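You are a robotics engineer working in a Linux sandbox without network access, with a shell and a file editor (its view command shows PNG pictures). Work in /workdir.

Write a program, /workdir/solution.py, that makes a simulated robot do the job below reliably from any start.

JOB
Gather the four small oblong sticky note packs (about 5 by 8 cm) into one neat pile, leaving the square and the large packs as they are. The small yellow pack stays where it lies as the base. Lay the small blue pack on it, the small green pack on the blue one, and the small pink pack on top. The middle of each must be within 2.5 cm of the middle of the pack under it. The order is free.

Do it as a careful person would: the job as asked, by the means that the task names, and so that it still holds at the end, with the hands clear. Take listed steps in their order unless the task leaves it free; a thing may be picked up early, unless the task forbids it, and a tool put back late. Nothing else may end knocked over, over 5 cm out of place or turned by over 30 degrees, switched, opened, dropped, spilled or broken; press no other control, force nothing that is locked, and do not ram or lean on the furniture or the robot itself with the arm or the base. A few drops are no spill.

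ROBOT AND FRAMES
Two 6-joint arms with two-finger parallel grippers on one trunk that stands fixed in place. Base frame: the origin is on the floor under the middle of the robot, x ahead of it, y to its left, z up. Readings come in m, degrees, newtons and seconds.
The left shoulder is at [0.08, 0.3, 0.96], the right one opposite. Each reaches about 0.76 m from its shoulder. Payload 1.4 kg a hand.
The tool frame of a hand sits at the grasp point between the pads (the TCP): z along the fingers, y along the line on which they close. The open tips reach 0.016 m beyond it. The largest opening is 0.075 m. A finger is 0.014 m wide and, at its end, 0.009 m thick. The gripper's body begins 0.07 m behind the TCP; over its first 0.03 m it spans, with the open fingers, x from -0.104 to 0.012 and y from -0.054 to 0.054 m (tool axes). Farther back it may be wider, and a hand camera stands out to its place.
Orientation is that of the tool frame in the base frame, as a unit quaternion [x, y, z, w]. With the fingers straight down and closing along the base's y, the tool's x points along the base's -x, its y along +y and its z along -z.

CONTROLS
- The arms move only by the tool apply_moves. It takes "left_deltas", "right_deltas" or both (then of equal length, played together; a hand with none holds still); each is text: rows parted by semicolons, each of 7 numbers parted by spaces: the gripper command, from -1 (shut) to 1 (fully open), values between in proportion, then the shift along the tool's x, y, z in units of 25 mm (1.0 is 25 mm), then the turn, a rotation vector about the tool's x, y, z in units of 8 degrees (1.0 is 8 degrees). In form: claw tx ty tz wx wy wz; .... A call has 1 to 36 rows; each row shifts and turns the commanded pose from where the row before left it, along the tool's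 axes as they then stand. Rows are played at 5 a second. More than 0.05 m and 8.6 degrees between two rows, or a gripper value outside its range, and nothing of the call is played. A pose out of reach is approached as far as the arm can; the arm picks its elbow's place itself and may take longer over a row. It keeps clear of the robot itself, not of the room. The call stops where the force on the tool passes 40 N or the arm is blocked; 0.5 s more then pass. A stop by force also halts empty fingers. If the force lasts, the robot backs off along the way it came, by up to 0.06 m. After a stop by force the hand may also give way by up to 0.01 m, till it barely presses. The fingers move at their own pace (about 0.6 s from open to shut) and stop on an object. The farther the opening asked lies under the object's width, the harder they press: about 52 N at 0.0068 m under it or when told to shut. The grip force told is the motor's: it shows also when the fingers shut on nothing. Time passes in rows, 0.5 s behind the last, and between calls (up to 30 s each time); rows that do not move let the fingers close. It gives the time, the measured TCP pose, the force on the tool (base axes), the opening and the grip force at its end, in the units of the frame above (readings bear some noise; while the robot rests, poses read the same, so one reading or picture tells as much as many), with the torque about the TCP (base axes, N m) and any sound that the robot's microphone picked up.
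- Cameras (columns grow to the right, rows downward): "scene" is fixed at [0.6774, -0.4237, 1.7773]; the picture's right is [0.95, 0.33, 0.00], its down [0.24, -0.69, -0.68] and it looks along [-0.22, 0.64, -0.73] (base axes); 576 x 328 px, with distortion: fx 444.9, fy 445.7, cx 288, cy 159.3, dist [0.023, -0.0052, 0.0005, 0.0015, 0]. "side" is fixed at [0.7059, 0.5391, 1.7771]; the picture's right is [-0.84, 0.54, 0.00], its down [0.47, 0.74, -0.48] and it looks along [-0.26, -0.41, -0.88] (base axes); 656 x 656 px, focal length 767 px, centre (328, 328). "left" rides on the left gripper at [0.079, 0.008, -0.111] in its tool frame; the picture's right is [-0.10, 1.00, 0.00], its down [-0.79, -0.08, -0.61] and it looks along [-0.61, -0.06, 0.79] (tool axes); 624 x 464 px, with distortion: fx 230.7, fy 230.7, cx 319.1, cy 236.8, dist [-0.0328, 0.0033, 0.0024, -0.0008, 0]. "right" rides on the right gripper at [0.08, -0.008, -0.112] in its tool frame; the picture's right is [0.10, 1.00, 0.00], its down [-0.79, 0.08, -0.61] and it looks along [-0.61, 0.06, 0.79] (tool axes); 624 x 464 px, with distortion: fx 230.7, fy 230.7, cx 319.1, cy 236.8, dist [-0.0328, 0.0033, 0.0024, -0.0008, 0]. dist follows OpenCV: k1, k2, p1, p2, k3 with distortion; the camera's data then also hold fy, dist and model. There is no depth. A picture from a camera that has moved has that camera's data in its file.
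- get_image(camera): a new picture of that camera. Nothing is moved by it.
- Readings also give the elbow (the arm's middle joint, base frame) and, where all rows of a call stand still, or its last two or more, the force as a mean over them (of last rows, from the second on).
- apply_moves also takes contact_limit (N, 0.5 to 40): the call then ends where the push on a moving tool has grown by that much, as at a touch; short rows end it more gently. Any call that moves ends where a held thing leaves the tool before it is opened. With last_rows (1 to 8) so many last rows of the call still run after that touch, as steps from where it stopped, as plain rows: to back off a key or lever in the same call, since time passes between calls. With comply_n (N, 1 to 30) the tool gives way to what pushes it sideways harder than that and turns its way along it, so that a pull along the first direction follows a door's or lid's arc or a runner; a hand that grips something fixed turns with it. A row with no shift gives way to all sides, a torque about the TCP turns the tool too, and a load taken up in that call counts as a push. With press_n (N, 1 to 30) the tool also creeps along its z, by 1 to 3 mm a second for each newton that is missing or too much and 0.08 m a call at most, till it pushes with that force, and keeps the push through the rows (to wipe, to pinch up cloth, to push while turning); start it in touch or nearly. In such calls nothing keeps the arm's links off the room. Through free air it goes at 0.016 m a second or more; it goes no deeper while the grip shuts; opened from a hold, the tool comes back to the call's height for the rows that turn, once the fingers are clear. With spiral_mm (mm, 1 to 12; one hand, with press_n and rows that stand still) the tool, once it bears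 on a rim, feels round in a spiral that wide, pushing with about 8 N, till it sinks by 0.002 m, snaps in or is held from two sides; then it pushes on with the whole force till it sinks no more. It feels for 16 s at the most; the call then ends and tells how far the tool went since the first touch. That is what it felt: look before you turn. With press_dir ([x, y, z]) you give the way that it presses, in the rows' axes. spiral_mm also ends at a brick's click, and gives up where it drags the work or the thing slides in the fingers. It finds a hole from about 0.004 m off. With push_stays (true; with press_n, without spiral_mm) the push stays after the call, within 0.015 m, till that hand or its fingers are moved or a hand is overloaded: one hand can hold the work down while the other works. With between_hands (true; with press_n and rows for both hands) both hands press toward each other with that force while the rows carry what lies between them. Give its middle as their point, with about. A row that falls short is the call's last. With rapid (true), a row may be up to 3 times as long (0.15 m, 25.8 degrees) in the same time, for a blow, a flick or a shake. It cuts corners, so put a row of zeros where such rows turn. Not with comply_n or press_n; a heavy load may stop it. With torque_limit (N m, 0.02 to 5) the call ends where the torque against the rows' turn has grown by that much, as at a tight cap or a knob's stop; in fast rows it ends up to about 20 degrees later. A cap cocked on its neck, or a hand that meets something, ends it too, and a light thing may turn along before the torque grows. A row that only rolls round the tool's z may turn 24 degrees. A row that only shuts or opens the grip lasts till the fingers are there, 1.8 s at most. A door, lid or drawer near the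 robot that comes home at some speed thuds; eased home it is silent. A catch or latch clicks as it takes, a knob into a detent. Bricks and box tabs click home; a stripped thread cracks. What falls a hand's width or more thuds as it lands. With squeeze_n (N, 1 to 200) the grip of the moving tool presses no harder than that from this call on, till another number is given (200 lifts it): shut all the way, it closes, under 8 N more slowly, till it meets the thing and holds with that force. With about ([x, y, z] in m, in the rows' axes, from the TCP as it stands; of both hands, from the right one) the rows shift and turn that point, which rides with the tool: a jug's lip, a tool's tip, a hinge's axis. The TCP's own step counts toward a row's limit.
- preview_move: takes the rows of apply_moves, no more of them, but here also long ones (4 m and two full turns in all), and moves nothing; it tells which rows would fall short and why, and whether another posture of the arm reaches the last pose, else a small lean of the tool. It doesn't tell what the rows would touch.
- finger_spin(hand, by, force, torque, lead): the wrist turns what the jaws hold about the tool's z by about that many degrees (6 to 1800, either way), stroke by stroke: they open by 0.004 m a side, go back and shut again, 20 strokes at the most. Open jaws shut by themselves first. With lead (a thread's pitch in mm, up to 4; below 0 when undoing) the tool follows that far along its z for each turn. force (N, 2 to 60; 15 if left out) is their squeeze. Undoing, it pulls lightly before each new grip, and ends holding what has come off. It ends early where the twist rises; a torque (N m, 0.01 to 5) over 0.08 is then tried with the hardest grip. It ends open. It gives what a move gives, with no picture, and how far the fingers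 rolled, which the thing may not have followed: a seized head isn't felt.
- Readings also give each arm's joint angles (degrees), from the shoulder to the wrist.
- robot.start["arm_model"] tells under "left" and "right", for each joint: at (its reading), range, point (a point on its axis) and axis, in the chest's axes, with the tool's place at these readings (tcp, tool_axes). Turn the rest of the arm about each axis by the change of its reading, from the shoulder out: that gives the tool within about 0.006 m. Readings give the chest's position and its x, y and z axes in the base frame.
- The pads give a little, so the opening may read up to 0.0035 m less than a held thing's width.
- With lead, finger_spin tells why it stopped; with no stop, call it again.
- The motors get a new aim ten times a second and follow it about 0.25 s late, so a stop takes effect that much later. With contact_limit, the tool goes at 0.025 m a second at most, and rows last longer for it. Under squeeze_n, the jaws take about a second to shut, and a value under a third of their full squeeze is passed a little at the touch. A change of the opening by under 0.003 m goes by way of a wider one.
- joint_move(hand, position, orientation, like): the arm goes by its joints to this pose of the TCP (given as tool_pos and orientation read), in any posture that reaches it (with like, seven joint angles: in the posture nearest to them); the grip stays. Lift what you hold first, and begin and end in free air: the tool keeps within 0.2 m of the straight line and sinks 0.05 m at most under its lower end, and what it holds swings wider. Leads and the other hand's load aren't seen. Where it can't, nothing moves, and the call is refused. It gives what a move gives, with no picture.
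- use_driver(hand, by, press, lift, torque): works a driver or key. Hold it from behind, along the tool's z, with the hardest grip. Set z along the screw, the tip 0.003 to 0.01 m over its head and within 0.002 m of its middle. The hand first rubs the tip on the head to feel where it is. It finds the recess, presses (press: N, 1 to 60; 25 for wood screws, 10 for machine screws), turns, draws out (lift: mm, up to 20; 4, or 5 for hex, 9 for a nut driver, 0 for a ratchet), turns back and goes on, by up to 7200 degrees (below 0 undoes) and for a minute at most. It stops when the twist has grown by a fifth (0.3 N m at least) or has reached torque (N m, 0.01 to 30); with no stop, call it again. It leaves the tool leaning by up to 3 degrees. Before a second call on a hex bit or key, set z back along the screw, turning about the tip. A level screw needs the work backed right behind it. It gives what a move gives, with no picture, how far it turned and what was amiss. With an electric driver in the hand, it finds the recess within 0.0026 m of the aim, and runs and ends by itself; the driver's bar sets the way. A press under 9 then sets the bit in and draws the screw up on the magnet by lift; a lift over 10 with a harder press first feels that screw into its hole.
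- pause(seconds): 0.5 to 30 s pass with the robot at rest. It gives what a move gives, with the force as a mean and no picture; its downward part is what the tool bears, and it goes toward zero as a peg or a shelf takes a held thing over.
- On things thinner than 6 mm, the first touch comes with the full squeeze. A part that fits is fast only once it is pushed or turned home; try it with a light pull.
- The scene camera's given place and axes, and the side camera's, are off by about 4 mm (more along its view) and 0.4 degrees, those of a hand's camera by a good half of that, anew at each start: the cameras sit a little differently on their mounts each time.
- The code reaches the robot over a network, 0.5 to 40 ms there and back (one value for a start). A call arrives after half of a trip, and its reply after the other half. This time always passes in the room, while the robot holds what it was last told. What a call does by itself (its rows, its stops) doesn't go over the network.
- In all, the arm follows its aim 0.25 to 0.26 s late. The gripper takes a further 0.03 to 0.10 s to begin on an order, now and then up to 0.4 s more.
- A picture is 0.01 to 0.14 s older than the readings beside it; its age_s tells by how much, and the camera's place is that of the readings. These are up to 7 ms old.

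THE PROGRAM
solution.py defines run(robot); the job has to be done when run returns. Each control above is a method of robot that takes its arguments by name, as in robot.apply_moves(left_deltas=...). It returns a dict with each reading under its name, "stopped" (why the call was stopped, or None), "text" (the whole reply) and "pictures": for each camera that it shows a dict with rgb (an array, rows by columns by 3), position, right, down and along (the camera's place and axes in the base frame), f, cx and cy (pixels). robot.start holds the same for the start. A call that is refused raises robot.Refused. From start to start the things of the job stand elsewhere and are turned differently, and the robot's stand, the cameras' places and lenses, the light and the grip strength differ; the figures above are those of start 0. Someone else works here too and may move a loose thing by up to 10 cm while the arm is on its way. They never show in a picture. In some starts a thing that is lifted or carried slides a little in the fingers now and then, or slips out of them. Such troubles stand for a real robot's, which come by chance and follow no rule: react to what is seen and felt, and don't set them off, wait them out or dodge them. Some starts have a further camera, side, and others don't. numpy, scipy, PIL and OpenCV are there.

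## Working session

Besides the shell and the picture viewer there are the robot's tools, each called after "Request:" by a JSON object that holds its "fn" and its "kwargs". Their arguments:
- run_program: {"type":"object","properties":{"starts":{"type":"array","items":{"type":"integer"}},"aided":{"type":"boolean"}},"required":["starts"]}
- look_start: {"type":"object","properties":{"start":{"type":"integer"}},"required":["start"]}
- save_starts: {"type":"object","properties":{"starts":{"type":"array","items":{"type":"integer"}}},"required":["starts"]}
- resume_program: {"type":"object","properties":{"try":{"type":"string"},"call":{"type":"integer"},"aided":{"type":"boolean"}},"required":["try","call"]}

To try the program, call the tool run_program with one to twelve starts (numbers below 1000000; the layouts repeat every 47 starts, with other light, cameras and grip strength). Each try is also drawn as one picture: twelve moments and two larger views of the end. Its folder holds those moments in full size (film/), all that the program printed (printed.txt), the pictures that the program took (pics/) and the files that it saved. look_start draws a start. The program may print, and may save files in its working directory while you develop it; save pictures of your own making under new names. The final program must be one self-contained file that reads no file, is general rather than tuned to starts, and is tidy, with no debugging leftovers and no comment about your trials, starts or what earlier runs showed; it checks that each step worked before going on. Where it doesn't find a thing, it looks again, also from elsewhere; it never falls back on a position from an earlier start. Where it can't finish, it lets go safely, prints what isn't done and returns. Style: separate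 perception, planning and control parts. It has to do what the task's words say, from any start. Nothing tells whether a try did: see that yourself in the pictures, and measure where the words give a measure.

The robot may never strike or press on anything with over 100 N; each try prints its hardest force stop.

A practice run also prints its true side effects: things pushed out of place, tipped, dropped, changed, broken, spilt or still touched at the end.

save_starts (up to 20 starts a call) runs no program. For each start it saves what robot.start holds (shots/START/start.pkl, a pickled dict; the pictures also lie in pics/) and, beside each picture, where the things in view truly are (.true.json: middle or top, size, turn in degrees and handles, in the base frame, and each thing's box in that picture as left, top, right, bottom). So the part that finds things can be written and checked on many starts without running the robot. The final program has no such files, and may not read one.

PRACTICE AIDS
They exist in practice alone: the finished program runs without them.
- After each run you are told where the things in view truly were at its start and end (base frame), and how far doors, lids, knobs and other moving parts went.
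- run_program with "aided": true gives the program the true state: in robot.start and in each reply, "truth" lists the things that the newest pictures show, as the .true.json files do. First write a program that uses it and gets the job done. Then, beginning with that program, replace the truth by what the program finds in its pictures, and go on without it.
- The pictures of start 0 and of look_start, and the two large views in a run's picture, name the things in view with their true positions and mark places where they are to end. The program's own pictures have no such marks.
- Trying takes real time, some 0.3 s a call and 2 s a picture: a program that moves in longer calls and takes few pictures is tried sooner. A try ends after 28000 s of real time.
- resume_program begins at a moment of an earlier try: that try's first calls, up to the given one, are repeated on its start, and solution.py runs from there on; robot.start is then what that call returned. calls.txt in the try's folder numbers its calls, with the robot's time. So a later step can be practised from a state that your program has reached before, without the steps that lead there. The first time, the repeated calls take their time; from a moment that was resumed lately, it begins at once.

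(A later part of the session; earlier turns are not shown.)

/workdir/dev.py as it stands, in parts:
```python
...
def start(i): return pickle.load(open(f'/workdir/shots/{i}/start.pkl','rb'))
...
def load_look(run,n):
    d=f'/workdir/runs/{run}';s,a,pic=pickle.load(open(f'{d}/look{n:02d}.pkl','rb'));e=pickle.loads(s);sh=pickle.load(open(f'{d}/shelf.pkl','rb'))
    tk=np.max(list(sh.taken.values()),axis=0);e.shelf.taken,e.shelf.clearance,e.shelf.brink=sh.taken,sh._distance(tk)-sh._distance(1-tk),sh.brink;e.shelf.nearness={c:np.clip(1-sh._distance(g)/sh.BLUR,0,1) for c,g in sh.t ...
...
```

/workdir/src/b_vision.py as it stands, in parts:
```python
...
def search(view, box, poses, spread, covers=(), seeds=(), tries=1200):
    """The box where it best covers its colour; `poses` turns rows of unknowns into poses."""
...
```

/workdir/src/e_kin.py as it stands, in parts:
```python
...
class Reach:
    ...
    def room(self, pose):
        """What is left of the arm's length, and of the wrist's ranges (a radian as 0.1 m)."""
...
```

Request:
{"fn": "run_program", "kwargs": {"starts": [48,49,122,168,200,202,203,204], "aided": true}}

```text
start 48: the program ran to its end; ended at 306 s after 127 calls; force stops 0; side effects: none; picture: runs/033_start48/film.png
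truly, at the start (base frame, m): small sticky note pack middle [0.652, 0.181, 0.925], turned -96.0 degrees; small sticky note pack middle [0.687, 0.336, 0.925], turned 72.0 degrees; small sticky note pack middle [0.579, -0.01, 0.925], turned -179.0 degrees; small sticky note pack middle [0.594, 0.335, 0.925], turned -90.0 degrees; bottle cap middle [0.595, 0.315, 0.826], turned -87.0 degrees; bottle cap middle [0.595, 0.251, 0.826], turned -91.0 degrees; bottle cap middle [0.595, 0.188, 0.826], turned -89.0 degrees; face mask pouch middle [0.636, -0.238, 1.003], turned -94.0 degrees; face mask pouch middle [0.643, -0.346, 1.001], turned -98.0 degrees; rice wine bottle middle [0.595, 0.315, 0.731], turned -87.0 degrees; rice wine bottle middle [0.595, 0.251, 0.731], turned -91.0 degrees; bottle cap middle [0.595, 0.124, 0.826], turned -94.0 degrees; bottle cap middle [0.647, 0.208, 0.826], turned -90.0 degrees; rice wine bottle middle [0.595, 0.188, 0.731], turned -89.0 degrees; bottle cap middle [0.647, 0.143, 0.826], turned -86.0 degrees; extra large sticky note pack middle [0.635, 0.486, 0.925], turned -73.0 degrees
truly, at the end (base frame, m): small sticky note pack middle [0.687, 0.338, 0.935], turned 29.0 degrees; small sticky note pack middle [0.688, 0.336, 0.925], turned 72.0 degrees; small sticky note pack middle [0.69, 0.34, 0.945], turned -154.0 degrees; small sticky note pack middle [0.688, 0.34, 0.956], turned -160.0 degrees; extra large sticky note pack middle [0.635, 0.486, 0.925], turned -73.0 degrees; large sticky note pack middle [0.627, 0.51, 0.935], turned -82.0 degrees; bottle cap middle [0.595, 0.251, 0.826], turned -91.0 degrees; face mask pouch middle [0.636, -0.238, 1.003], turned -94.0 degrees; face mask pouch middle [0.643, -0.346, 1.001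], turned -98.0 degrees; bottle cap middle [0.595, 0.188, 0.826], turned -89.0 degrees; bottle cap middle [0.647, 0.208, 0.826], turned -90.0 degrees; large sticky note pack middle [0.787, 0.344, 0.925], turned -84.0 degrees; face mask pouch middle [0.687, -0.221, 0.998], turned -92.0 degrees; bottle cap middle [0.595, -0.066, 0.826], turned -86.0 degrees; bottle cap middle [0.595, 0.124, 0.826], turned -94.0 degrees; square sticky note pack middle [0.741, 0.5, 0.925], turned -105.0 degrees
The four small packs are piled: yellow, blue, green, pink.

start 49: the program ran to its end; ended at 246 s after 95 calls; force stops 0; side effects: none; picture: runs/033_start49/film.png
truly, at the start (base frame, m): small sticky note pack middle [0.57, 0.201, 0.925], turned 75.0 degrees; small sticky note pack middle [0.642, 0.303, 0.925], turned -98.0 degrees; small sticky note pack middle [0.533, 0.055, 0.925], turned 1.0 degrees; small sticky note pack middle [0.544, 0.335, 0.925], turned -90.0 degrees; bottle cap middle [0.545, 0.315, 0.826], turned -87.0 degrees; bottle cap middle [0.545, 0.251, 0.826], turned -91.0 degrees; bottle cap middle [0.545, 0.188, 0.826], turned -89.0 degrees; bottle cap middle [0.597, 0.208, 0.826], turned -90.0 degrees; rice wine bottle middle [0.545, 0.315, 0.731], turned -87.0 degrees; rice wine bottle middle [0.545, 0.251, 0.731], turned -91.0 degrees; bottle cap middle [0.545, 0.124, 0.826], turned -94.0 degrees; rice wine bottle middle [0.545, 0.188, 0.731], turned -89.0 degrees; bottle cap middle [0.597, 0.143, 0.826], turned -86.0 degrees; lid middle [0.56, 0.435, 0.722], turned -100.0 degrees; extra large sticky note pack middle [0.585, 0.486, 0.925], turned -73.0 degrees; large sticky note pack middle [0.577, 0.51, 0.935],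 turned -82.0 degrees
truly, at the end (base frame, m): small sticky note pack middle [0.647, 0.302, 0.935], turned 41.0 degrees; small sticky note pack middle [0.643, 0.303, 0.925], turned -98.0 degrees; small sticky note pack middle [0.646, 0.299, 0.945], turned 35.0 degrees; small sticky note pack middle [0.649, 0.303, 0.956], turned -158.0 degrees; bottle cap middle [0.545, 0.315, 0.826], turned -87.0 degrees; bottle cap middle [0.545, 0.251, 0.826], turned -91.0 degrees; extra large sticky note pack middle [0.585, 0.486, 0.925], turned -73.0 degrees; large sticky note pack middle [0.577, 0.51, 0.935], turned -82.0 degrees; bottle cap middle [0.545, 0.188, 0.826], turned -89.0 degrees; bottle cap middle [0.597, 0.208, 0.826], turned -90.0 degrees; large sticky note pack middle [0.737, 0.344, 0.925], turned -84.0 degrees; large sticky note pack middle [0.743, 0.229, 0.935], turned -90.0 degrees; large sticky note pack middle [0.738, 0.222, 0.925], turned -85.0 degrees; bottle cap middle [0.597, 0.143, 0.826], turned -86.0 degrees; bottle cap middle [0.545, 0.124, 0.826], turned -94.0 degrees; face mask pouch middle [0.586, -0.238, 1.003], turned -94.0 degrees
The four small packs are piled: yellow, blue, green, pink.

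start 122: the program ran to its end; ended at 251 s after 102 calls; force stops 0; side effects: none; picture: runs/033_start122/film.png
truly, at the start (base frame, m): small sticky note pack middle [0.52, -0.281, 0.925], turned 126.0 degrees; small sticky note pack middle [0.689, -0.219, 0.925], turned -127.0 degrees; small sticky note pack middle [0.488, -0.377, 0.925], turned -25.0 degrees; small sticky note pack middle [0.608, -0.139, 0.925], turned -103.0 degrees; bottle cap middle [0.428, -0.342, 0.826], turned -130.0 degrees; bottle cap middle [0.384, -0.387, 0.826], turned -135.0 degrees; bottle cap middle [0.473, -0.297, 0.826], turned -139.0 degrees; bottle cap middle [0.339, -0.432, 0.826], turned -131.0 degrees; bottle cap middle [0.518, -0.252, 0.826], turned -134.0 degrees; rice wine bottle middle [0.429, -0.342, 0.731], turned -130.0 degrees; rice wine bottle middle [0.384, -0.387, 0.731], turned -135.0 degrees; rice wine bottle middle [0.473, -0.297, 0.731], turned -139.0 degrees; rice wine bottle middle [0.339, -0.432, 0.731], turned -131.0 degrees; square sticky note pack middle [0.427, -0.471, 0.925], turned -138.0 degrees; bottle cap middle [0.563, -0.208, 0.826], turned -136.0 degrees; rice wine bottle middle [0.432, -0.412, 0.731], turned -131.0 degrees
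truly, at the end (base frame, m): small sticky note pack middle [0.696, -0.223, 0.935], turned -170.0 degrees; small sticky note pack middle [0.69, -0.219, 0.925], turned -127.0 degrees; small sticky note pack middle [0.693, -0.224, 0.945], turned 9.0 degrees; small sticky note pack middle [0.698, -0.218, 0.956], turned -170.0 degrees; bottle cap middle [0.518, -0.252, 0.826], turned -134.0 degrees; bottle cap middle [0.473, -0.297, 0.826], turned -139.0 degrees; bottle cap middle [0.563, -0.208, 0.826], turned -136.0 degrees; bottle cap middle [0.569, -0.275, 0.826], turned -135.0 degrees; large sticky note pack middle [0.679, -0.365, 0.925], turned -130.0 degrees; large sticky note pack middle [0.688, -0.363, 0.935], turned -135.0 degrees; large sticky note pack middle [0.589, -0.463, 0.936], turned -139.0 degrees; large sticky note pack middle [0.582, -0.458, 0.925], turned -138.0 degrees; bottle cap middle [0.428, -0.342, 0.826], turned -130.0 degrees; bottle cap middle [0.608, -0.163, 0.826], turned -132.0 degrees; square sticky note pack middle [0.427, -0.471, 0.925], turned -138.0 degrees; large sticky note pack middle [0.764, -0.278, 0.925], turned -129.0 degrees
The four small packs are piled: yellow, blue, green, pink.

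start 168: the program ran to its end; ended at 225 s after 93 calls; force stops 0; side effects: none; picture: runs/033_start168/film.png
truly, at the start (base frame, m): small sticky note pack middle [0.522, -0.256, 0.925], turned 80.0 degrees; small sticky note pack middle [0.689, -0.219, 0.925], turned -127.0 degrees; small sticky note pack middle [0.488, -0.364, 0.925], turned -36.0 degrees; small sticky note pack middle [0.608, -0.142, 0.925], turned 83.0 degrees; bottle cap middle [0.428, -0.342, 0.826], turned -130.0 degrees; bottle cap middle [0.384, -0.387, 0.826], turned -135.0 degrees; bottle cap middle [0.473, -0.297, 0.826], turned -139.0 degrees; bottle cap middle [0.339, -0.432, 0.826], turned -131.0 degrees; bottle cap middle [0.478, -0.366, 0.826], turned -135.0 degrees; bottle cap middle [0.518, -0.252, 0.826], turned -134.0 degrees; bottle cap middle [0.387, -0.458, 0.826], turned -138.0 degrees; rice wine bottle middle [0.429, -0.342, 0.731], turned -130.0 degrees; rice wine bottle middle [0.384, -0.387, 0.731], turned -135.0 degrees; bottle cap middle [0.524, -0.321, 0.826], turned -131.0 degrees; rice wine bottle middle [0.473, -0.297, 0.731], turned -139.0 degrees; rice wine bottle middle [0.339, -0.432, 0.731], turned -131.0 degrees
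truly, at the end (base frame, m): small sticky note pack middle [0.69, -0.218, 0.935], turned 26.0 degrees; small sticky note pack middle [0.689, -0.219, 0.925], turned -127.0 degrees; small sticky note pack middle [0.693, -0.215, 0.945], turned 23.0 degrees; small sticky note pack middle [0.695, -0.218, 0.956], turned 21.0 degrees; bottle cap middle [0.518, -0.252, 0.826], turned -134.0 degrees; bottle cap middle [0.563, -0.208, 0.826], turned -136.0 degrees; bottle cap middle [0.569, -0.275, 0.826], turned -135.0 degrees; bottle cap middle [0.473, -0.297, 0.826], turned -139.0 degrees; bottle cap middle [0.524, -0.321, 0.826], turned -131.0 degrees; large sticky note pack middle [0.688, -0.363, 0.935], turned -135.0 degrees; large sticky note pack middle [0.679, -0.365, 0.925], turned -130.0 degrees; bottle cap middle [0.608, -0.163, 0.826], turned -132.0 degrees; large sticky note pack middle [0.589, -0.463, 0.936], turned -139.0 degrees; large sticky note pack middle [0.582, -0.458, 0.925], turned -138.0 degrees; bottle cap middle [0.478, -0.366, 0.826], turned -135.0 degrees; bottle cap middle [0.428, -0.342, 0.826], turned -130.0 degrees
The four small packs are piled: yellow, blue, green, pink.

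start 200: the program ran to its end; ended at 237 s after 98 calls; force stops 0; side effects: none; picture: runs/033_start200/film.png
truly, at the start (base frame, m): small sticky note pack middle [0.528, 0.197, 0.925], turned 78.0 degrees; small sticky note pack middle [0.626, 0.305, 0.925], turned -92.0 degrees; small sticky note pack middle [0.575, 0.054, 0.925], turned -2.0 degrees; small sticky note pack middle [0.52, 0.325, 0.925], turned -94.0 degrees; bottle cap middle [0.545, 0.315, 0.826], turned -87.0 degrees; bottle cap middle [0.545, 0.251, 0.826], turned -91.0 degrees; bottle cap middle [0.545, 0.188, 0.826], turned -89.0 degrees; bottle cap middle [0.597, 0.208, 0.826], turned -90.0 degrees; rice wine bottle middle [0.545, 0.315, 0.731], turned -87.0 degrees; rice wine bottle middle [0.545, 0.251, 0.731], turned -91.0 degrees; bottle cap middle [0.545, 0.124, 0.826], turned -94.0 degrees; rice wine bottle middle [0.545, 0.188, 0.731], turned -89.0 degrees; bottle cap middle [0.597, 0.143, 0.826], turned -86.0 degrees; lid middle [0.56, 0.435, 0.722], turned -100.0 degrees; extra large sticky note pack middle [0.585, 0.486, 0.925], turned -73.0 degrees; large sticky note pack middle [0.577, 0.51, 0.935], turned -82.0 degrees
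truly, at the end (base frame, m): small sticky note pack middle [0.634, 0.303, 0.935], turned 132.0 degrees; small sticky note pack middle [0.626, 0.305, 0.925], turned -92.0 degrees; small sticky note pack middle [0.631, 0.305, 0.945], turned -41.0 degrees; small sticky note pack middle [0.635, 0.305, 0.956], turned 141.0 degrees; extra large sticky note pack middle [0.585, 0.486, 0.925], turned -73.0 degrees; bottle cap middle [0.545, 0.251, 0.826], turned -91.0 degrees; large sticky note pack middle [0.577, 0.51, 0.935], turned -82.0 degrees; large sticky note pack middle [0.737, 0.344, 0.925], turned -84.0 degrees; bottle cap middle [0.545, 0.188, 0.826], turned -89.0 degrees; bottle cap middle [0.597, 0.208, 0.826], turned -90.0 degrees; large sticky note pack middle [0.743, 0.229, 0.935], turned -90.0 degrees; large sticky note pack middle [0.738, 0.222, 0.925], turned -85.0 degrees; bottle cap middle [0.597, 0.143, 0.826], turned -86.0 degrees; bottle cap middle [0.545, 0.124, 0.826], turned -94.0 degrees; face mask pouch middle [0.586, -0.238, 1.003], turned -94.0 degrees; square sticky note pack middle [0.691, 0.5, 0.925], turned -105.0 degrees
The four small packs are piled: yellow, blue, green, pink.

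start 202: the program ran to its end; ended at 227 s after 93 calls; force stops 0; side effects: none; picture: runs/033_start202/film.png
truly, at the start (base frame, m): small sticky note pack middle [0.559, 0.23, 0.925], turned -38.0 degrees; small sticky note pack middle [0.634, 0.377, 0.925], turned -70.0 degrees; small sticky note pack middle [0.531, 0.042, 0.925], turned 49.0 degrees; small sticky note pack middle [0.544, 0.385, 0.925], turned -90.0 degrees; bottle cap middle [0.545, 0.301, 0.826], turned -91.0 degrees; bottle cap middle [0.545, 0.238, 0.826], turned -89.0 degrees; bottle cap middle [0.545, 0.365, 0.826], turned -87.0 degrees; bottle cap middle [0.545, 0.174, 0.826], turned -94.0 degrees; bottle cap middle [0.597, 0.258, 0.826], turned -90.0 degrees; rice wine bottle middle [0.545, 0.301, 0.731], turned -91.0 degrees; bottle cap middle [0.597, 0.193, 0.826], turned -86.0 degrees; rice wine bottle middle [0.545, 0.238, 0.731], turned -89.0 degrees; rice wine bottle middle [0.545, 0.365, 0.731], turned -87.0 degrees; bottle cap middle [0.545, 0.111, 0.826], turned -85.0 degrees; rice wine bottle middle [0.545, 0.174, 0.731], turned -94.0 degrees; bottle cap middle [0.597, 0.129, 0.826], turned -90.0 degrees
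truly, at the end (base frame, m): small sticky note pack middle [0.639, 0.379, 0.935], turned -26.0 degrees; small sticky note pack middle [0.634, 0.377, 0.925], turned -70.0 degrees; small sticky note pack middle [0.639, 0.381, 0.945], turned -16.0 degrees; small sticky note pack middle [0.642, 0.384, 0.956], turned 164.0 degrees; extra large sticky note pack middle [0.585, 0.536, 0.925], turned -73.0 degrees; large sticky note pack middle [0.577, 0.56, 0.935], turned -82.0 degrees; bottle cap middle [0.545, 0.301, 0.826], turned -91.0 degrees; bottle cap middle [0.545, 0.238, 0.826], turned -89.0 degrees; bottle cap middle [0.597, 0.258, 0.826], turned -90.0 degrees; large sticky note pack middle [0.737, 0.394, 0.925], turned -84.0 degrees; large sticky note pack middle [0.743, 0.279, 0.935], turned -90.0 degrees; large sticky note pack middle [0.738, 0.272, 0.925], turned -85.0 degrees; face mask pouch middle [0.593, -0.296, 1.001], turned -98.0 degrees; square sticky note pack middle [0.691, 0.55, 0.925], turned -105.0 degrees; bottle cap middle [0.545, 0.174, 0.826], turned -94.0 degrees; bottle cap middle [0.597, 0.193, 0.826], turned -86.0 degrees
The four small packs are piled: yellow, blue, green, pink.

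start 203: the program ran to its end; ended at 215 s after 99 calls; force stops 0; side effects: none; picture: runs/033_start203/film.png
truly, at the start (base frame, m): small sticky note pack middle [0.609, 0.167, 0.925], turned -171.0 degrees; small sticky note pack middle [0.642, 0.332, 0.925], turned -82.0 degrees; small sticky note pack middle [0.534, 0.089, 0.925], turned 9.0 degrees; small sticky note pack middle [0.548, 0.349, 0.925], turned 86.0 degrees; bottle cap middle [0.545, 0.315, 0.826], turned -87.0 degrees; bottle cap middle [0.545, 0.251, 0.826], turned -91.0 degrees; bottle cap middle [0.545, 0.188, 0.826], turned -89.0 degrees; bottle cap middle [0.597, 0.208, 0.826], turned -90.0 degrees; rice wine bottle middle [0.545, 0.315, 0.731], turned -87.0 degrees; bottle cap middle [0.545, 0.124, 0.826], turned -94.0 degrees; rice wine bottle middle [0.545, 0.251, 0.731], turned -91.0 degrees; rice wine bottle middle [0.545, 0.188, 0.731], turned -89.0 degrees; bottle cap middle [0.597, 0.143, 0.826], turned -86.0 degrees; lid middle [0.56, 0.435, 0.722], turned -100.0 degrees; extra large sticky note pack middle [0.585, 0.486, 0.925], turned -73.0 degrees; large sticky note pack middle [0.577, 0.51, 0.935], turned -82.0 degrees
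truly, at the end (base frame, m): small sticky note pack middle [0.651, 0.335, 0.935], turned 148.0 degrees; small sticky note pack middle [0.642, 0.332, 0.925], turned -82.0 degrees; small sticky note pack middle [0.648, 0.337, 0.945], turned -25.0 degrees; small sticky note pack middle [0.651, 0.33, 0.956], turned -25.0 degrees; extra large sticky note pack middle [0.585, 0.486, 0.925], turned -73.0 degrees; large sticky note pack middle [0.577, 0.51, 0.935], turned -82.0 degrees; bottle cap middle [0.545, 0.315, 0.826], turned -87.0 degrees; bottle cap middle [0.545, 0.251, 0.826], turned -91.0 degrees; bottle cap middle [0.545, 0.188, 0.826], turned -89.0 degrees; large sticky note pack middle [0.737, 0.344, 0.925], turned -84.0 degrees; bottle cap middle [0.597, 0.208, 0.826], turned -90.0 degrees; large sticky note pack middle [0.743, 0.229, 0.935], turned -90.0 degrees; large sticky note pack middle [0.738, 0.222, 0.925], turned -85.0 degrees; square sticky note pack middle [0.691, 0.5, 0.925], turned -105.0 degrees; face mask pouch middle [0.586, -0.238, 1.003], turned -94.0 degrees; face mask pouch middle [0.593, -0.346, 1.001], turned -98.0 degrees
The four small packs are piled: yellow, blue, green, pink.

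start 204: the program ran to its end; ended at 282 s after 147 calls; force stops 5, the hardest at 40 N; side effects: none; picture: runs/033_start204/film.png
truly, at the start (base frame, m): small sticky note pack middle [0.562, 0.25, 0.925], turned 64.0 degrees; small sticky note pack middle [0.64, 0.394, 0.925], turned 105.0 degrees; small sticky note pack middle [0.587, 0.141, 0.925], turned 32.0 degrees; small sticky note pack middle [0.527, 0.407, 0.925], turned -178.0 degrees; bottle cap middle [0.545, 0.301, 0.826], turned -91.0 degrees; bottle cap middle [0.545, 0.238, 0.826], turned -89.0 degrees; bottle cap middle [0.545, 0.365, 0.826], turned -87.0 degrees; bottle cap middle [0.545, 0.174, 0.826], turned -94.0 degrees; bottle cap middle [0.597, 0.258, 0.826], turned -90.0 degrees; rice wine bottle middle [0.545, 0.301, 0.731], turned -91.0 degrees; bottle cap middle [0.597, 0.193, 0.826], turned -86.0 degrees; rice wine bottle middle [0.545, 0.238, 0.731], turned -89.0 degrees; rice wine bottle middle [0.545, 0.365, 0.731], turned -87.0 degrees; bottle cap middle [0.545, 0.111, 0.826], turned -85.0 degrees; rice wine bottle middle [0.545, 0.174, 0.731], turned -94.0 degrees; rice wine bottle middle [0.597, 0.258, 0.731], turned -90.0 degrees
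truly, at the end (base frame, m): small sticky note pack middle [0.638, 0.394, 0.935], turned -28.0 degrees; small sticky note pack middle [0.64, 0.394, 0.925], turned 105.0 degrees; small sticky note pack middle [0.634, 0.394, 0.945], turned -21.0 degrees; small sticky note pack middle [0.636, 0.397, 0.956], turned 163.0 degrees; extra large sticky note pack middle [0.585, 0.536, 0.925], turned -73.0 degrees; large sticky note pack middle [0.577, 0.56, 0.935], turned -82.0 degrees; large sticky note pack middle [0.737, 0.394, 0.925], turned -84.0 degrees; bottle cap middle [0.545, 0.238, 0.826], turned -89.0 degrees; bottle cap middle [0.597, 0.258, 0.826], turned -90.0 degrees; large sticky note pack middle [0.743, 0.279, 0.935], turned -90.0 degrees; large sticky note pack middle [0.738, 0.272, 0.925], turned -85.0 degrees; square sticky note pack middle [0.691, 0.55, 0.925], turned -105.0 degrees; face mask pouch middle [0.593, -0.296, 1.001], turned -98.0 degrees; face mask pouch middle [0.586, -0.188, 1.003], turned -94.0 degrees; bottle cap middle [0.597, 0.193, 0.826], turned -86.0 degrees; bottle cap middle [0.545, 0.174, 0.826], turned -94.0 degrees
The four small packs are piled: yellow, blue, green, pink.
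```

```bash
cd /workdir && python sm.py 033; grep -n "STOPPED\|FAKE" runs/033_start204/dbg.txt | cut -c1-250; n=$(grep -n STOPPED runs/033_start204/dbg.txt | head -1 | cut -d: -f1); sed -n "$((n-25)),$((n+40))p" runs/033_start204/dbg.txt | cut -c1-220
```

```text
033_start48 S lag -13..6 | 2/10 4/10 2/11 y1 |  Sc FAKEbig FAKEb PUSHb PUSHb kb pl i kg pl i PUSHp kp pl i i L
033_start49 S lag -13..7 | 4/10 3/10 5/11 y1 |  Sc FAKEbig kb pl i kg pl i FAKEp kp? SEEK kp pl SHORT i i L
033_start122 S lag -13..5 | 7/10 3/10 8/11 y1 |  Sc FAKEbig FAKEb kb kb pl i kg pl i kp pl i i L
033_start168 S lag -11..6 | 1/10 4/10 4/11 y0 |  Sc FAKEbig kb pl i FAKEg kg kg pl i kp pl i i L
033_start200 S lag -13..5 | 8/10 4/10 4/11 y0 |  S BIGc FAKEb PUSHb? SEEK kb FAKEy pl i kg pl i kp pl i i L
033_start202 S lag -12..7 | 5/10 2/10 4/11 y0 |  Sc FAKEbig FAKEb kb kb pl i kg pl i kp pl i i L
033_start203 S lag -14..10 | 9/10 4/10 8/11 y0 |  Sc FAKEbig kb pl i FAKEg kg kg pl i kp pl i i L
033_start204 S lag -27..7 | 2/10 4/10 4/11 y0 |  Sc FAKEbig kb pl i FAKEg kg kg pl i kp pl SLIP i kp pl STOP i STOP STOP STOP STOP kp pl i i L
11:== FAKEbig green [26 78]
50:== FAKEg g[582 144 0 y33 l0] -> g[533 231 0 y48 l0]
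118:    STOPPED stopped in row 6 (left hand): the held thing left the tool; the commanded pose is now the measured one (574 397 56.1 h-6 t44) 0.0001 [4.7, 1.3, 1.3]
152:    STOPPED stopped in row 1 (left hand): the force on the tool passed its limit at 40 N (the readings are from after the stop); the commanded pose is now the measured one (612 391 26.1 h10 t27) 0.0528 [0.0, 0.6, -1.5]
158:    STOPPED stopped in row 6 (left hand): the force on the tool passed its limit at 40 N (the readings are from after the stop); the commanded pose is now the measured one (601 391 16.8 h10 t24) 0.0745 [-3.1, -0.5, -6.0]
160:    STOPPED stopped in row 8 (left hand): the force on the tool passed its limit at 40 N (the readings are from after the stop); the commanded pose is now the measured one (598 389 8.7 h9 t22) 0.0745 [12.5, 3.1, 2.3]
162:    STOPPED stopped in row 12 (left hand): the force on the tool passed its limit at 40 N (the readings are from after the stop); the commanded pose is now the measured one (591 388 16.0 h9 t22) 0.0745 [9.1, 2.3, 2.4]
164:    STOPPED stopped in row 5 (left hand): the force on the tool passed its limit at 40 N (the readings are from after the stop); the commanded pose is now the measured one (591 388 5.5 h9 t21) 0.0745 [9.7, 2.3, 2.1]
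        ~ 1.1s [ 0.   0.3 -0.1]
    look 11 green at (588 388 69.5 h8 t36) off [ -6.6  -3.2 -13.4] [-2.   3.3  2.6] y[632 393 0 y-73 l0] p[523 402 0 y3 l0] b[634 394 10 y-28 l0] g[632 392 20 y-21 l0]   11.8s
       true b[638 394 10 y-28 l0] y[640 394 0 y-75 l0] g[633 393 20 y-21 l0] p[527 407 0 y2 l0]
   plan_grasp -> ((523 402 1.5 h5 t44) 0.0750) 0.2s
== pick p[523 402 0 y3 l0] (523 402 1.5 h5 t44) 0.0750
        . 10 (523 401 52.8 h5 t43) aim-read [-0.5  1.   0.1] F [8.6 1.5 1. ]
        ~ 1.1s [-0.1  0.1 -0.3]
    look 12 at (525 398 50.7 h5 t42) off [ -3.6  -6.3 -15.1] [-2.8  3.9  2.5] y[633 393 0 y-73 l0] p[523 402 0 y3 l0] b[634 394 10 y-28 l0] g[630 392 20 y-21 l0]   4.6s
       true b[638 394 10 y-28 l0] y[640 394 0 y-75 l0] g[633 393 20 y-21 l0] p[527 407 0 y2 l0]
        . 3 (522 400 27.3 h5 t43) aim-read [ 1.1  2.2 -0.4] F [7.2 0.9 1.7]
        ~ 1.1s [-0.3 -0.2 -0.7]
    look 13 at (523 399 26.8 h5 t42) off [ -2.   -7.4 -14.9] [-2.3  4.6  2.6] y[632 393 0 y-73 l0] p[524 402 0 y3 l0] b[634 394 10 y-28 l0] g[630 392 20 y-20 l0]   3.7s
       true b[638 394 10 y-28 l0] y[640 394 0 y-75 l0] g[633 393 20 y-21 l0] p[527 407 0 y2 l0]
        . 3 (525 402 18.5 h5 t44) aim-read [-0.3  0.9 -6.1] F [1.6 0.1 1.8]
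        . 1 (523 402 13.7 h5 t44) aim-read [ 0.7  1.  -6.3] F [ 0.1 -0.8  0.7]
        . 1 (524 402 11.3 h5 t44) aim-read [ 1.1  1.3 -8.8] F [0.5 0.  1.8]
        . 1 (524 403 9.1 h5 t44) aim-read [  0.8   0.5 -11.6] F [-2.3 -0.4  1.9]
        . 1 (525 403 3.0 h5 t44) aim-read [  0.2   0.3 -10.5] F [0.4 0.1 1.9]
        . 1 (524 402 0.3 h5 t44) aim-read [  0.9   0.7 -10.3] F [1.1 0.7 2.7]
     lower (524 402 1.5 h5 t44) at (524 402 0.3 h5 t44) gap 74.5 sl 115 t163
        . 1 (524 403 0.5 h5 t44) aim-read [  0.5   0.1 -10.5] F [-1.7 -1.3 -0.6]
     set_opening 0.0000 at (524 403 0.5 h5 t44) gap 52.7 sl 116 t164
== place .
        . 7 (523 401 48.5 h5 t43) aim-read [1.2 1.5 4.9] F [4.7 1.8 1. ]
        . 15 (574 397 56.1 h-6 t44) aim-read [ 0.  0. -5.] F [4.7 1.3 1.3]
    STOPPED stopped in row 6 (left hand): the held thing left the tool; the commanded pose is now the measured one (574 397 56.1 h-6 t44) 0.0001 [4.7, 1.3, 1.3]
== inspect p[574 397 56 y-6 l0]
        . 4 (529 388 72.4 h11 t35) aim-read [0.8 0.1 0.6] F [-5.1 -0.1 -5. ]
        ~ 1.2s [-0.3 -0.1  0.3]
    look 14 None at (527 390 73.8 h11 t35) off [ -3.2  -5.4 -13.8] [-2.2  3.8  3.2] y[632 393 0 y-73 l0]? b[634 394 10 y-28 l0]? g[631 392 20 y-20 l0] p[555 397 14 y-7 l22]   10.8s
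       true b[638 394 10 y-28 l0] y[640 394 0 y-75 l0] g[633 393 20 y-21 l0] p[556 402 15 y-8 l24]
   plan_grasp -> ((555 397 15.6 h-5 t44) 0.0750) 0.3s
== pick p[555 397 14 y-7 l22] (555 397 15.6 h-5 t44) 0.0750
        . 4 (553 395 72.9 h-4 t44) aim-read [  1.4   1.7 -11.4] F [4.9 0.8 3.3]
        ~ 1.1s [ 0.   0.5 -0.3]
    look 15 at (555 394 70.3 h-4 t44) off [ -1.4  -7.5 -16.1] [-2.4  4.   3.1] y[632 393 0 y-73 l0]? b[634 394 10 y-28 l0]? g[630 392 20 y-21 l0] p[555 397 14 y-7 l22]   5.4s
       true b[638 394 10 y-28 l0] y[640 394 0 y-75 l0] g[633 393 20 y-21 l0] p[556 402 15 y-8 l24]
        . 1 (555 396 64.3 h-4 t44) aim-read [ 0.4  0.8 -8.7] F [ 0.8 -2.1  2.9]
        ~ 1.2s [-0.2  0.3  0.1]
    look 16 at (554 396 64.6 h-4 t44) off [ -1.3  -8.4 -15.9] [-2.2  4.   3.3] y[632 393 0 y-73 l0]? b[634 394 10 y-28 l0]? g[630 392 20 y-22 l0] p[555 397 14 y-7 l22]   7.1s
       true b[638 394 10 y-28 l0] y[640 394 0 y-75 l0] g[633 393 20 y-21 l0] p[556 402 15 y-8 l24]
        . 5 (554 397 38.7 h-4 t44) aim-read [  0.6  -0.2 -12.1] F [4.5 1.8 2.7]
        . 1 (554 397 33.7 h-4 t44) aim-read [  1.4  -0.1 -12.1] F [1.3 0.6 2. ]
        . 1 (555 398 31.2 h-4 t45) aim-read [  1.2  -0.9 -14.6] F [0.8 0.5 1.2]
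        . 1 (555 397 27.2 h-4 t45) aim-read [  1.2  -1.  -15.6] F [1.3 0.5 2.5]
        . 1 (555 398 23.1 h-4 t45) aim-read [  0.8  -1.7 -16.4] F [ 2.7 -0.2  1.7]
        . 1 (555 398 18.4 h-4 t45) aim-read [  0.7  -1.8 -16.8] F [0.1 0.4 1.8]
        . 1 (555 397 13.9 h-4 t45) aim-read [  1.   -1.5 -16.2] F [-1.   0.2  1.8]
     lower (555 397 15.6 h-5 t44) at (555 397 13.9 h-4 t45) gap 75.0 sl 105 t189
        . 1 (555 396 13.4 h-4 t45) aim-read [  0.9  -0.9 -15.6] F [-1.8  0.1  0.5]
     set_opening 0.0000 at (555 396 13.4 h-4 t45) gap 54.2 sl 106 t190
== place .
        . 8 (553 396 65.0 h-4 t44) aim-read [ 1.6 -0.   1.6] F [ 1.4  0.2 -4. ]
        . 39 (606 389 65.5 h9 t31) aim-read [ 3.1 -0.   0.5] F [10.9  2.4  2.9]
        ~ 1.2s [ 0.   0.  -0.4]
    look 17 at (611 400 65.0 h14 t31) off [  3.8   2.6 -16.1] [-3.4  3.3  7.6] y[632 393 0 y-73 l0]? b[634 394 10 y-28 l0]? g[630 392 20 y-22 l0]?  held p[610 399 64 y14 l11] 7.7s
       true b[638 394 10 y-28 l0] y[640 394 0 y-75 l0] g[633 393 20 y-21 l0] p[594 396 63 y8 l10]
        . 5 (617 394 53.4 h10 t31) aim-read [ 4.8 -3.  -0.8] F [-20.9  -3.6 -10.1]
        . 1 (612 391 26.1 h10 t27) aim-read [ 0.  0. -5.] F [ 0.   0.6 -1.5]
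    STOPPED stopped in row 1 (left hand): the force on the tool passed its limit at 40 N (the readings are from after the stop); the commanded pose is now the measured one (612 391 26.1 h10 t27) 0.0528 [0.0, 0.6, -1.5]
     lower (633 393 41.7 h9 t32) at (612 391 26.1 h10 t27) gap 52.8 sl -16 t208
        . 1 (617 392 48.0 h10 t30) aim-read [ -4.3  -0.9 -26.8] F [-11.4  -1.7  -4.9]
     set_opening 0.0750 at (617 392 48.0 h10 t30) gap 74.5 sl -16 t209
== inspect p[610 391 30 y10 l0] pink
        . 15 (601 391 16.8 h10 t24) aim-read [ 0.  0. -5.] F [-3.1 -0.5 -6. ]
    STOPPED stopped in row 6 (left hand): the force on the tool passed its limit at 40 N (the readings are from after the stop); the commanded pose is now the measured one (601 391 16.8 h10 t24) 0.0745 [-3.1, -0.5, -6.0]
```

```bash
cd /workdir && sed -n "158,215p" runs/033_start204/dbg.txt | cut -c1-220; grep -n "" runs/033_start204/calls.txt | sed -n '100,125p' | cut -c1-200
```

```text
    STOPPED stopped in row 6 (left hand): the force on the tool passed its limit at 40 N (the readings are from after the stop); the commanded pose is now the measured one (601 391 16.8 h10 t24) 0.0745 [-3.1, -0.5, -6.0]
        . 17 (598 389 8.7 h9 t22) aim-read [ 0.  0. -5.] F [12.5  3.1  2.3]
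    STOPPED stopped in row 8 (left hand): the force on the tool passed its limit at 40 N (the readings are from after the stop); the commanded pose is now the measured one (598 389 8.7 h9 t22) 0.0745 [12.5, 3.1, 2.3]
        . 19 (591 388 16.0 h9 t22) aim-read [ 0.  0. -5.] F [9.1 2.3 2.4]
    STOPPED stopped in row 12 (left hand): the force on the tool passed its limit at 40 N (the readings are from after the stop); the commanded pose is now the measured one (591 388 16.0 h9 t22) 0.0745 [9.1, 2.3, 2.4]
        . 18 (591 388 5.5 h9 t21) aim-read [ 0.  0. -5.] F [9.7 2.3 2.1]
    STOPPED stopped in row 5 (left hand): the force on the tool passed its limit at 40 N (the readings are from after the stop); the commanded pose is now the measured one (591 388 5.5 h9 t21) 0.0745 [9.7, 2.3, 2.1]
        . 31 (565 382 94.3 h10 t36) aim-read [  1.1   1.1 -11.2] F [8.4 0.8 4.1]
        ~ 1.2s [-0.2  0.9 -0.1]
    look 18 pink at (557 376 96.6 h6 t35) off [ -3.5  -4.8 -13.7] [-2.   3.8  3.7] y[632 393 0 y-73 l0]? b[634 394 10 y-28 l0]? g[632 393 20 y-21 l0] p[594 384 30 y6 l0]   8.6s
       true b[638 394 10 y-28 l0] y[640 394 0 y-75 l0] g[634 394 20 y-21 l0] p[597 388 31 y4 l0]
   plan_grasp -> ((586 383 31.5 h8 t44) 0.0750) 0.2s
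== pick p[594 384 30 y6 l0] (586 383 31.5 h8 t44) 0.0750
        . 5 (586 381 76.1 h8 t45) aim-read [ -0.1   1.6 -13. ] F [9.7 2.2 2.6]
        ~ 2.3s [-0.4  0.  -1.3]
    look 19 at (585 380 73.0 h8 t44) off [ -3.5  -6.2 -15.4] [-2.2  4.1  3.3] y[632 393 0 y-73 l0]? b[634 394 10 y-28 l0]? g[632 393 20 y-21 l0] p[593 383 30 y6 l0]   6.1s
       true b[638 394 10 y-28 l0] y[640 394 0 y-75 l0] g[634 394 20 y-21 l0] p[597 388 31 y4 l0]
        . 1 (585 382 68.5 h8 t45) aim-read [  0.5   0.8 -11.4] F [5.3 0.1 1.9]
        ~ 1.2s [-0.1  0.  -0.1]
    look 20 at (585 382 68.4 h8 t45) off [ -3.4  -6.3 -15.4] [-2.1  4.   3.3] y[632 393 0 y-73 l0]? b[634 394 10 y-28 l0]? g[632 393 20 y-21 l0]? p[593 383 30 y6 l0]   6.8s
       true b[638 394 10 y-28 l0] y[640 394 0 y-75 l0] g[634 394 20 y-21 l0] p[597 388 31 y4 l0]
        . 3 (585 382 54.1 h8 t45) aim-read [  0.9   0.2 -11.5] F [-0.4 -0.9 -0.6]
        . 1 (585 383 51.4 h8 t45) aim-read [  0.8   0.  -13.8] F [4.5 0.2 1.8]
        . 1 (584 383 45.2 h8 t45) aim-read [  1.5  -0.3 -12.6] F [5.1 0.  0.7]
        . 1 (586 382 44.3 h8 t45) aim-read [  0.7   0.1 -16.7] F [6.5 1.2 3.1]
        . 1 (586 383 39.0 h8 t45) aim-read [  0.8  -0.3 -16.4] F [4.  0.4 0.6]
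        . 1 (586 383 34.1 h8 t45) aim-read [  0.6  -0.7 -16.4] F [3.6 0.3 1.1]
        . 1 (585 383 30.0 h8 t45) aim-read [  1.2  -0.7 -15.9] F [5.8 1.2 1.6]
     lower (585 383 31.5 h8 t44) at (585 383 30.0 h8 t45) gap 74.5 sl 82 t245
        . 1 (585 383 29.9 h8 t45) aim-read [  1.   -0.6 -15.8] F [ 3.5 -0.1  1.1]
     set_opening 0.0000 at (585 383 29.9 h8 t45) gap 52.8 sl 82 t246
== place .
        . 5 (582 383 57.8 h8 t45) aim-read [ 2.8  0.1 -4.7] F [ 0.8  0.1 -2.9]
        . 12 (622 396 75.7 h-20 t47) aim-read [  2.6   0.3 -22.5] F [-3.4 -1.8 -1.5]
        ~ 1.1s [ 0.1 -0.1 -0.1]
    look 21 at (620 396 76.3 h-21 t47) off [ -5.4  -5.8 -14.7] [-2.5  3.9  2.5] y[632 393 0 y-74 l0] b[633 393 10 y-28 l0] g[632 393 20 y-21 l0]  held p[627 393 77 y-20 l5] 6.5s
       true b[638 394 10 y-28 l0] y[640 394 0 y-75 l0] g[634 394 20 y-21 l0] p[633 396 77 y-21 l4]
        . 5 (623 397 65.7 h-17 t44) aim-read [  2.9  -2.  -20.8] F [2.8 1.1 1.6]
        . 1 (623 396 56.1 h-17 t43) aim-read [  3.6  -1.4 -16.3] F [4.2 1.7 2. ]
        . 1 (626 395 53.1 h-17 t44) aim-read [  1.4  -0.9 -18.2] F [2.5 2.5 2. ]
        . 1 (626 394 44.7 h-17 t43) aim-read [  1.2  -0.3 -14.9] F [4.6 2.1 1.3]
        . 1 (625 395 35.9 h-17 t43) aim-read [  1.2  -0.1 -11.1] F [5.9 2.  1.4]
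        . 1 (625 395 32.0 h-17 t43) aim-read [  1.5  -0.7 -10.4] F [-1.3 -0.4 -0.2]
     lower (625 395 33.7 h-17 t42) at (625 395 32.0 h-17 t43) gap 52.8 sl 16 t259
        . 1 (626 395 33.0 h-17 t43) aim-read [  0.7  -0.1 -11.4] F [5.4 1.7 1.6]
     set_opening 0.0750 at (626 395 33.0 h-17 t43) gap 74.4 sl 17 t260
== inspect p[632 393 30 y-16 l0] pink
        . 10 (625 395 88.4 h-17 t45) aim-read [  1.8   0.3 -25.2] F [-12.6  -3.4  -6.3]
        . 9 (586 387 94.0 h9 t36) aim-read [  2.1  -0.9 -11. ] F [-3.   0.1 -4.1]
        ~ 1.1s [0.  0.  0.3]
    look 22 pink at (585 392 94.4 h9 t37) off [ -6.4  -1.  -14.8] [-2.1  3.2  2. ] y[633 394 0 y-74 l0] b[633 393 10 y-28 l0]? g[632 392 20 y-20 l0] p[631 396 30 y-18 l0]   9.5s
       true b[638 394 10 y-28 l0] y[640 394 0 y-75 l0] g[634 394 20 y-21 l0] p[636 397 31 y-17 l0]
== inspect y[633 394 0 y-74 l0]
        . 3 (587 388 108.3 h9 t38) aim-read [  2.2  -1.7 -25. ] F [-7.  -0.6 -4.6]
        ~ 1.1s [0. 0. 0.]
    look 23 None at (586 388 109.3 h9 t38) off [ -7.1  -1.3 -13.7] [-1.7  3.   1.9] y[632 393 0 y-75 l0] b[633 393 10 y-28 l0]? g[632 393 20 y-20 l0] p[631 396 30 y-18 l0]   7.6s
       true b[638 394 10 y-28 l0] y[640 394 0 y-75 l0] g[634 394 20 y-21 l0] p[636 397 31 y-17 l0]
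== leave
100:100 200.1 s apply_moves
101:101 201.2 s apply_moves
102:102 202.4 s pause
103:103 202.4 s get_image
104:104 207.1 s apply_moves
105:105 208.2 s apply_moves
106:106 209.4 s apply_moves
107:107 211.0 s apply_moves
108:108 213.1 s apply_moves
109:109 215.9 s apply_moves
110:110 217.5 s apply_moves
111:111 224.2 s apply_moves
112:112 225.4 s pause
113:113 225.4 s get_image
114:114 230.6 s apply_moves
115:115 231.7 s pause
116:116 232.9 s pause
117:117 232.9 s get_image
118:118 235.2 s apply_moves
119:119 236.4 s pause
120:120 236.4 s get_image
121:121 240.2 s apply_moves
122:122 241.0 s apply_moves
123:123 241.8 s apply_moves
124:124 242.5 s apply_moves
125:125 243.3 s apply_moves
```

View /workdir/runs/033_start204/film.png

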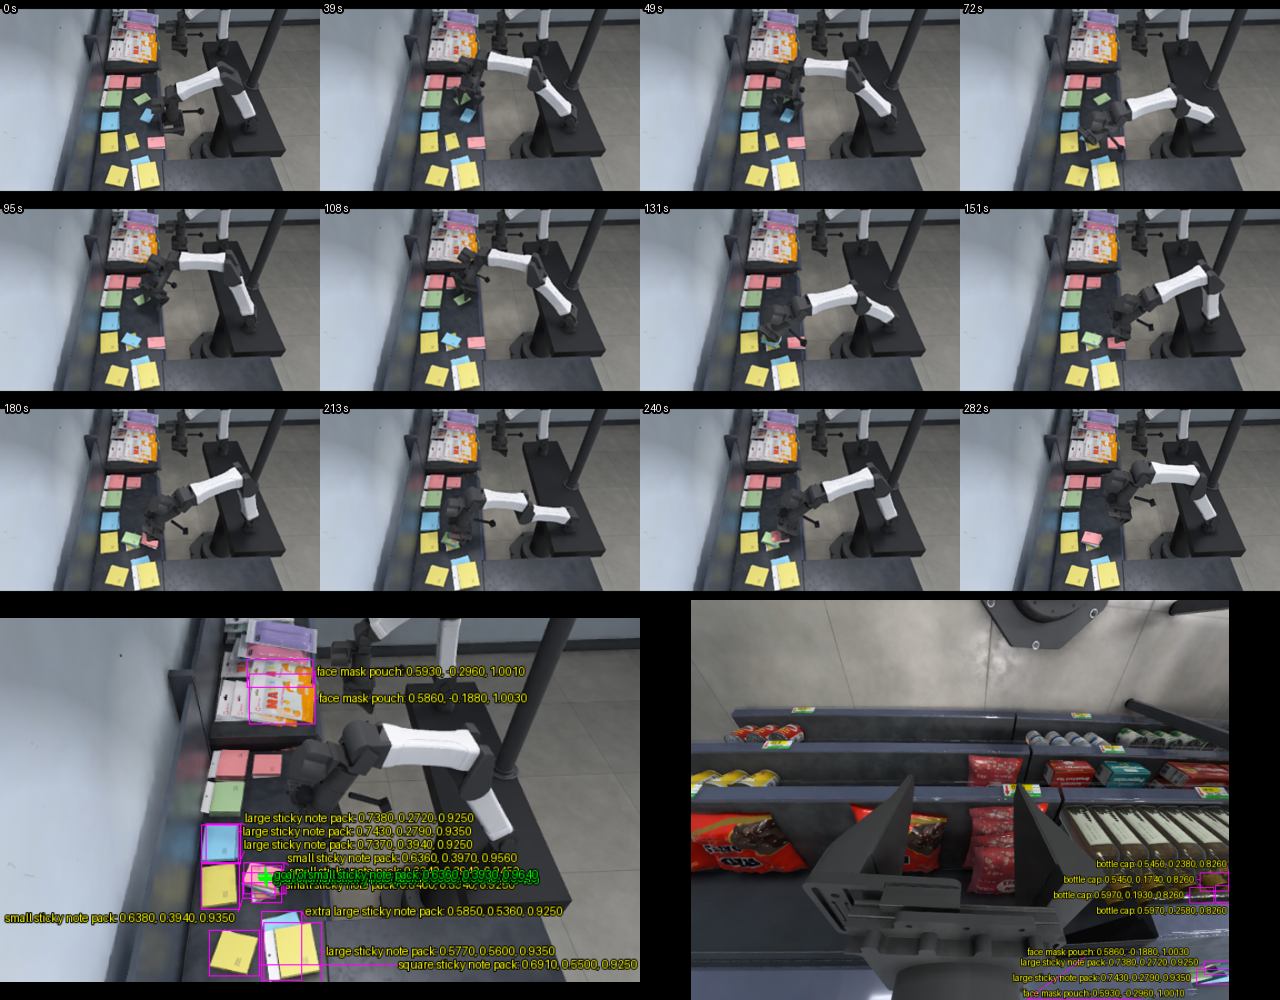

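```bash
cd /workdir && cat > fs.py <<'EOF'
from dev import *
import dev,re
sys.modules['dev']=dev
rows=[]
for d in sorted(glob.glob('runs/03[0-3]_*')+glob.glob('runs/02[6-9]_*')):
    try: L=open(d+'/dbg.txt').read().split('\n')
    except: continue
    for k,l in enumerate(L):
        m=re.search(r'F \[(.*?)\]',l)
        if m and 'aim-read' in l: rows.append((np.linalg.norm([float(x) for x in m[1].split()]),d,k,l.strip()))
rows.sort(reverse=True)
for r in rows[:14]: print('%.0f'%r[0],*r[1:])
sl=[]
for d in sorted(glob.glob('runs/03[0-3]_*')+glob.glob('runs/02[6-9]_*')):
    try: L=open(d+'/dbg.txt').read().split('\n')
    except: continue
    for l in L:
        m=re.search(r'lower .* gap (\S+) sl (-?\d+)',l)
        if m: sl.append((int(m[2]),d,l.strip()))
sl.sort();print(len(sl));[print(*s) for s in sl[:14]]
e,a,pic=load_look('033_start204',17);r=e.arm.reading
print(r['left_joint angles'],e.arm.reach.room(e.arm.read_pose),e.arm.reach.room(e.arm.aim),np.degrees(e.arm.reach.elbow_zero),start(0)['arm_model']['left']['range'])
EOF
OMP_NUM_THREADS=1 python fs.py; grep SHORT -B3 -A3 runs/033_start49/dbg.txt | cut -c1-250
```

```text
23 runs/033_start204 149 . 5 (617 394 53.4 h10 t31) aim-read [ 4.8 -3.  -0.8] F [-20.9  -3.6 -10.1]
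17 runs/029_start37 51 . 24 (647 111 53.2 h-24 t48) aim-read [ 1.  -2.9 -9.2] F [-15.6   5.2  -4.1]
17 runs/030_start46 91 . 36 (679 343 52.0 h-13 t47) aim-read [ 2.   3.3 -7.1] F [-15.3  -2.7  -6.1]
17 runs/033_start48 160 . 40 (676 339 60.0 h20 t48) aim-read [-0.1  0.8 -6.3] F [-15.5  -0.4  -5.9]
16 runs/030_start44 54 . 13 (597 200 52.4 h-66 t48) aim-read [ 1.4  0.6 -7.7] F [-15.3  -1.6  -5.9]
16 runs/032_start12 77 . 11 (624 298 62.6 h42 t45) aim-read [-0.1  0.1 -9.5] F [-15.2   2.1  -4.9]
16 runs/032_start169 97 . 21 (603 -161 26.1 h64 t48) aim-read [1.5 1.5 0.8] F [15.2  0.2  4.2]
16 runs/030_start46 85 . 1 (652 99 1.1 h-36 t47) aim-read [ 0.2 -1.3  3.5] F [15.1 -3.6  2.1]
15 runs/029_start44 65 . 9 (676 321 63.8 h-0 t47) aim-read [  1.1  -1.2 -10.2] F [-14.5  -1.5  -5. ]
15 runs/029_start33 65 . 57 (595 325 50.9 h-55 t47) aim-read [ 1.8 -0.6 -6.6] F [-13.   -6.2  -4.9]
15 runs/030_start74 94 . 26 (695 -219 51.6 h15 t49) aim-read [ 1.5  2.4 -6.6] F [-14.2  -2.3  -4.8]
15 runs/032_start215 117 . 18 (680 -222 71.1 h16 t49) aim-read [ 1.1  1.5 -8. ] F [-14.4  -0.9  -4.6]
15 runs/029_start16 29 . 49 (632 391 53.7 h-30 t44) aim-read [ 0.3  1.  -8.7] F [-13.4  -5.   -4.9]
15 runs/030_start47 36 . 2 (643 396 15.7 h-33 t48) aim-read [ 2.3 -1.4  3.7] F [13.9  5.1  2.9]
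257
-16 runs/033_start204 lower (633 393 41.7 h9 t32) at (612 391 26.1 h10 t27) gap 52.8 sl -16 t208
-1 runs/032_start205 lower (613 -4 1.5 h-28 t44) at (616 -5 0.7 h-28 t44) gap 0.2 sl -1 t165
5 runs/030_start74 lower (693 -219 13.0 h11 t48) at (695 -218 13.7 h12 t47) gap 52.6 sl 5 t70
6 runs/029_start38 lower (597 345 1.5 h68 t48) at (597 344 1.3 h68 t48) gap 75.2 sl 6 t199
6 runs/029_start44 lower (677 319 25.0 h-0 t47) at (676 319 25.5 h-1 t46) gap 52.3 sl 6 t88
6 runs/030_start44 lower (586 -12 1.5 h-31 t44) at (587 -11 1.5 h-31 t43) gap 0.0 sl 6 t122
7 runs/030_start46 lower (690 342 15.8 h-12 t48) at (690 342 16.2 h-12 t47) gap 52.6 sl 7 t88
7 runs/032_start26 lower (622 328 13.0 h-41 t45) at (622 328 12.7 h-42 t44) gap 52.5 sl 7 t59
7 runs/032_start74 lower (688 -219 13.7 h17 t47) at (687 -219 14.7 h18 t46) gap 52.4 sl 7 t88
7 runs/033_start168 lower (677 -224 33.0 h24 t47) at (675 -224 33.0 h24 t45) gap 52.7 sl 7 t200
7 runs/033_start202 lower (536 49 1.5 h30 t44) at (536 48 -0.6 h30 t44) gap 75.2 sl 7 t122
8 runs/029_start30 lower (683 355 14.0 h13 t47) at (683 355 12.8 h13 t46) gap 52.1 sl 8 t68
8 runs/029_start33 lower (481 9 1.5 h35 t48) at (480 8 0.1 h35 t47) gap 74.8 sl 8 t107
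8 runs/030_start44 lower (679 346 26.2 h-8 t48) at (678 345 26.7 h-8 t47) gap 52.5 sl 8 t163
[-10.1, 51.1, 0.0, 25.6, 68.1, 88.7, -4.3] (np.float64(-0.0013299566803470775), np.float64(0.02937038905348055)) (np.float64(-1.2044164947155878e-05), np.float64(0.033539027007344305)) 13.769331662371387 [[-148.0, 173.0], [-88.0, 118.0], [0.0, 0.0], [2.0, 175.0], [-88.0, 88.0], [2.0, 178.0], [-118.0, 118.0]]
     set_opening 0.0000 at (548 336 2.1 h77 t44) gap 52.6 sl 17 t203
== place .
        . 29 (546 338 55.0 h77 t44) aim-read [ 0.  0. -5.] F [ 0.   0.4 -0.3]
    SHORT row 24 (row 24: joint 4 at its end (1 is at the shoulder); short by 0.003 m and 1.0 degrees) [7.0, 49.5, 0.0, 34.9, 88.4, 135.2, 78.1]
        . 26 (646 301 63.0 h28 t44) aim-read [ 2.6  2.  -7.8] F [-7.3 -0.4 -2.6]
        ~ 1.2s [0.1 0.  0. ]
    look 13 at (646 298 64.3 h28 t45) off [-0.9 -0.1  1. ] [-1.9 -2.   1. ] y[648 303 0 y83 l0] b[648 303 10 y41 l0] g[649 302 20 y36 l0]  held p[649 300 63 y26 l2] 5.1s
```

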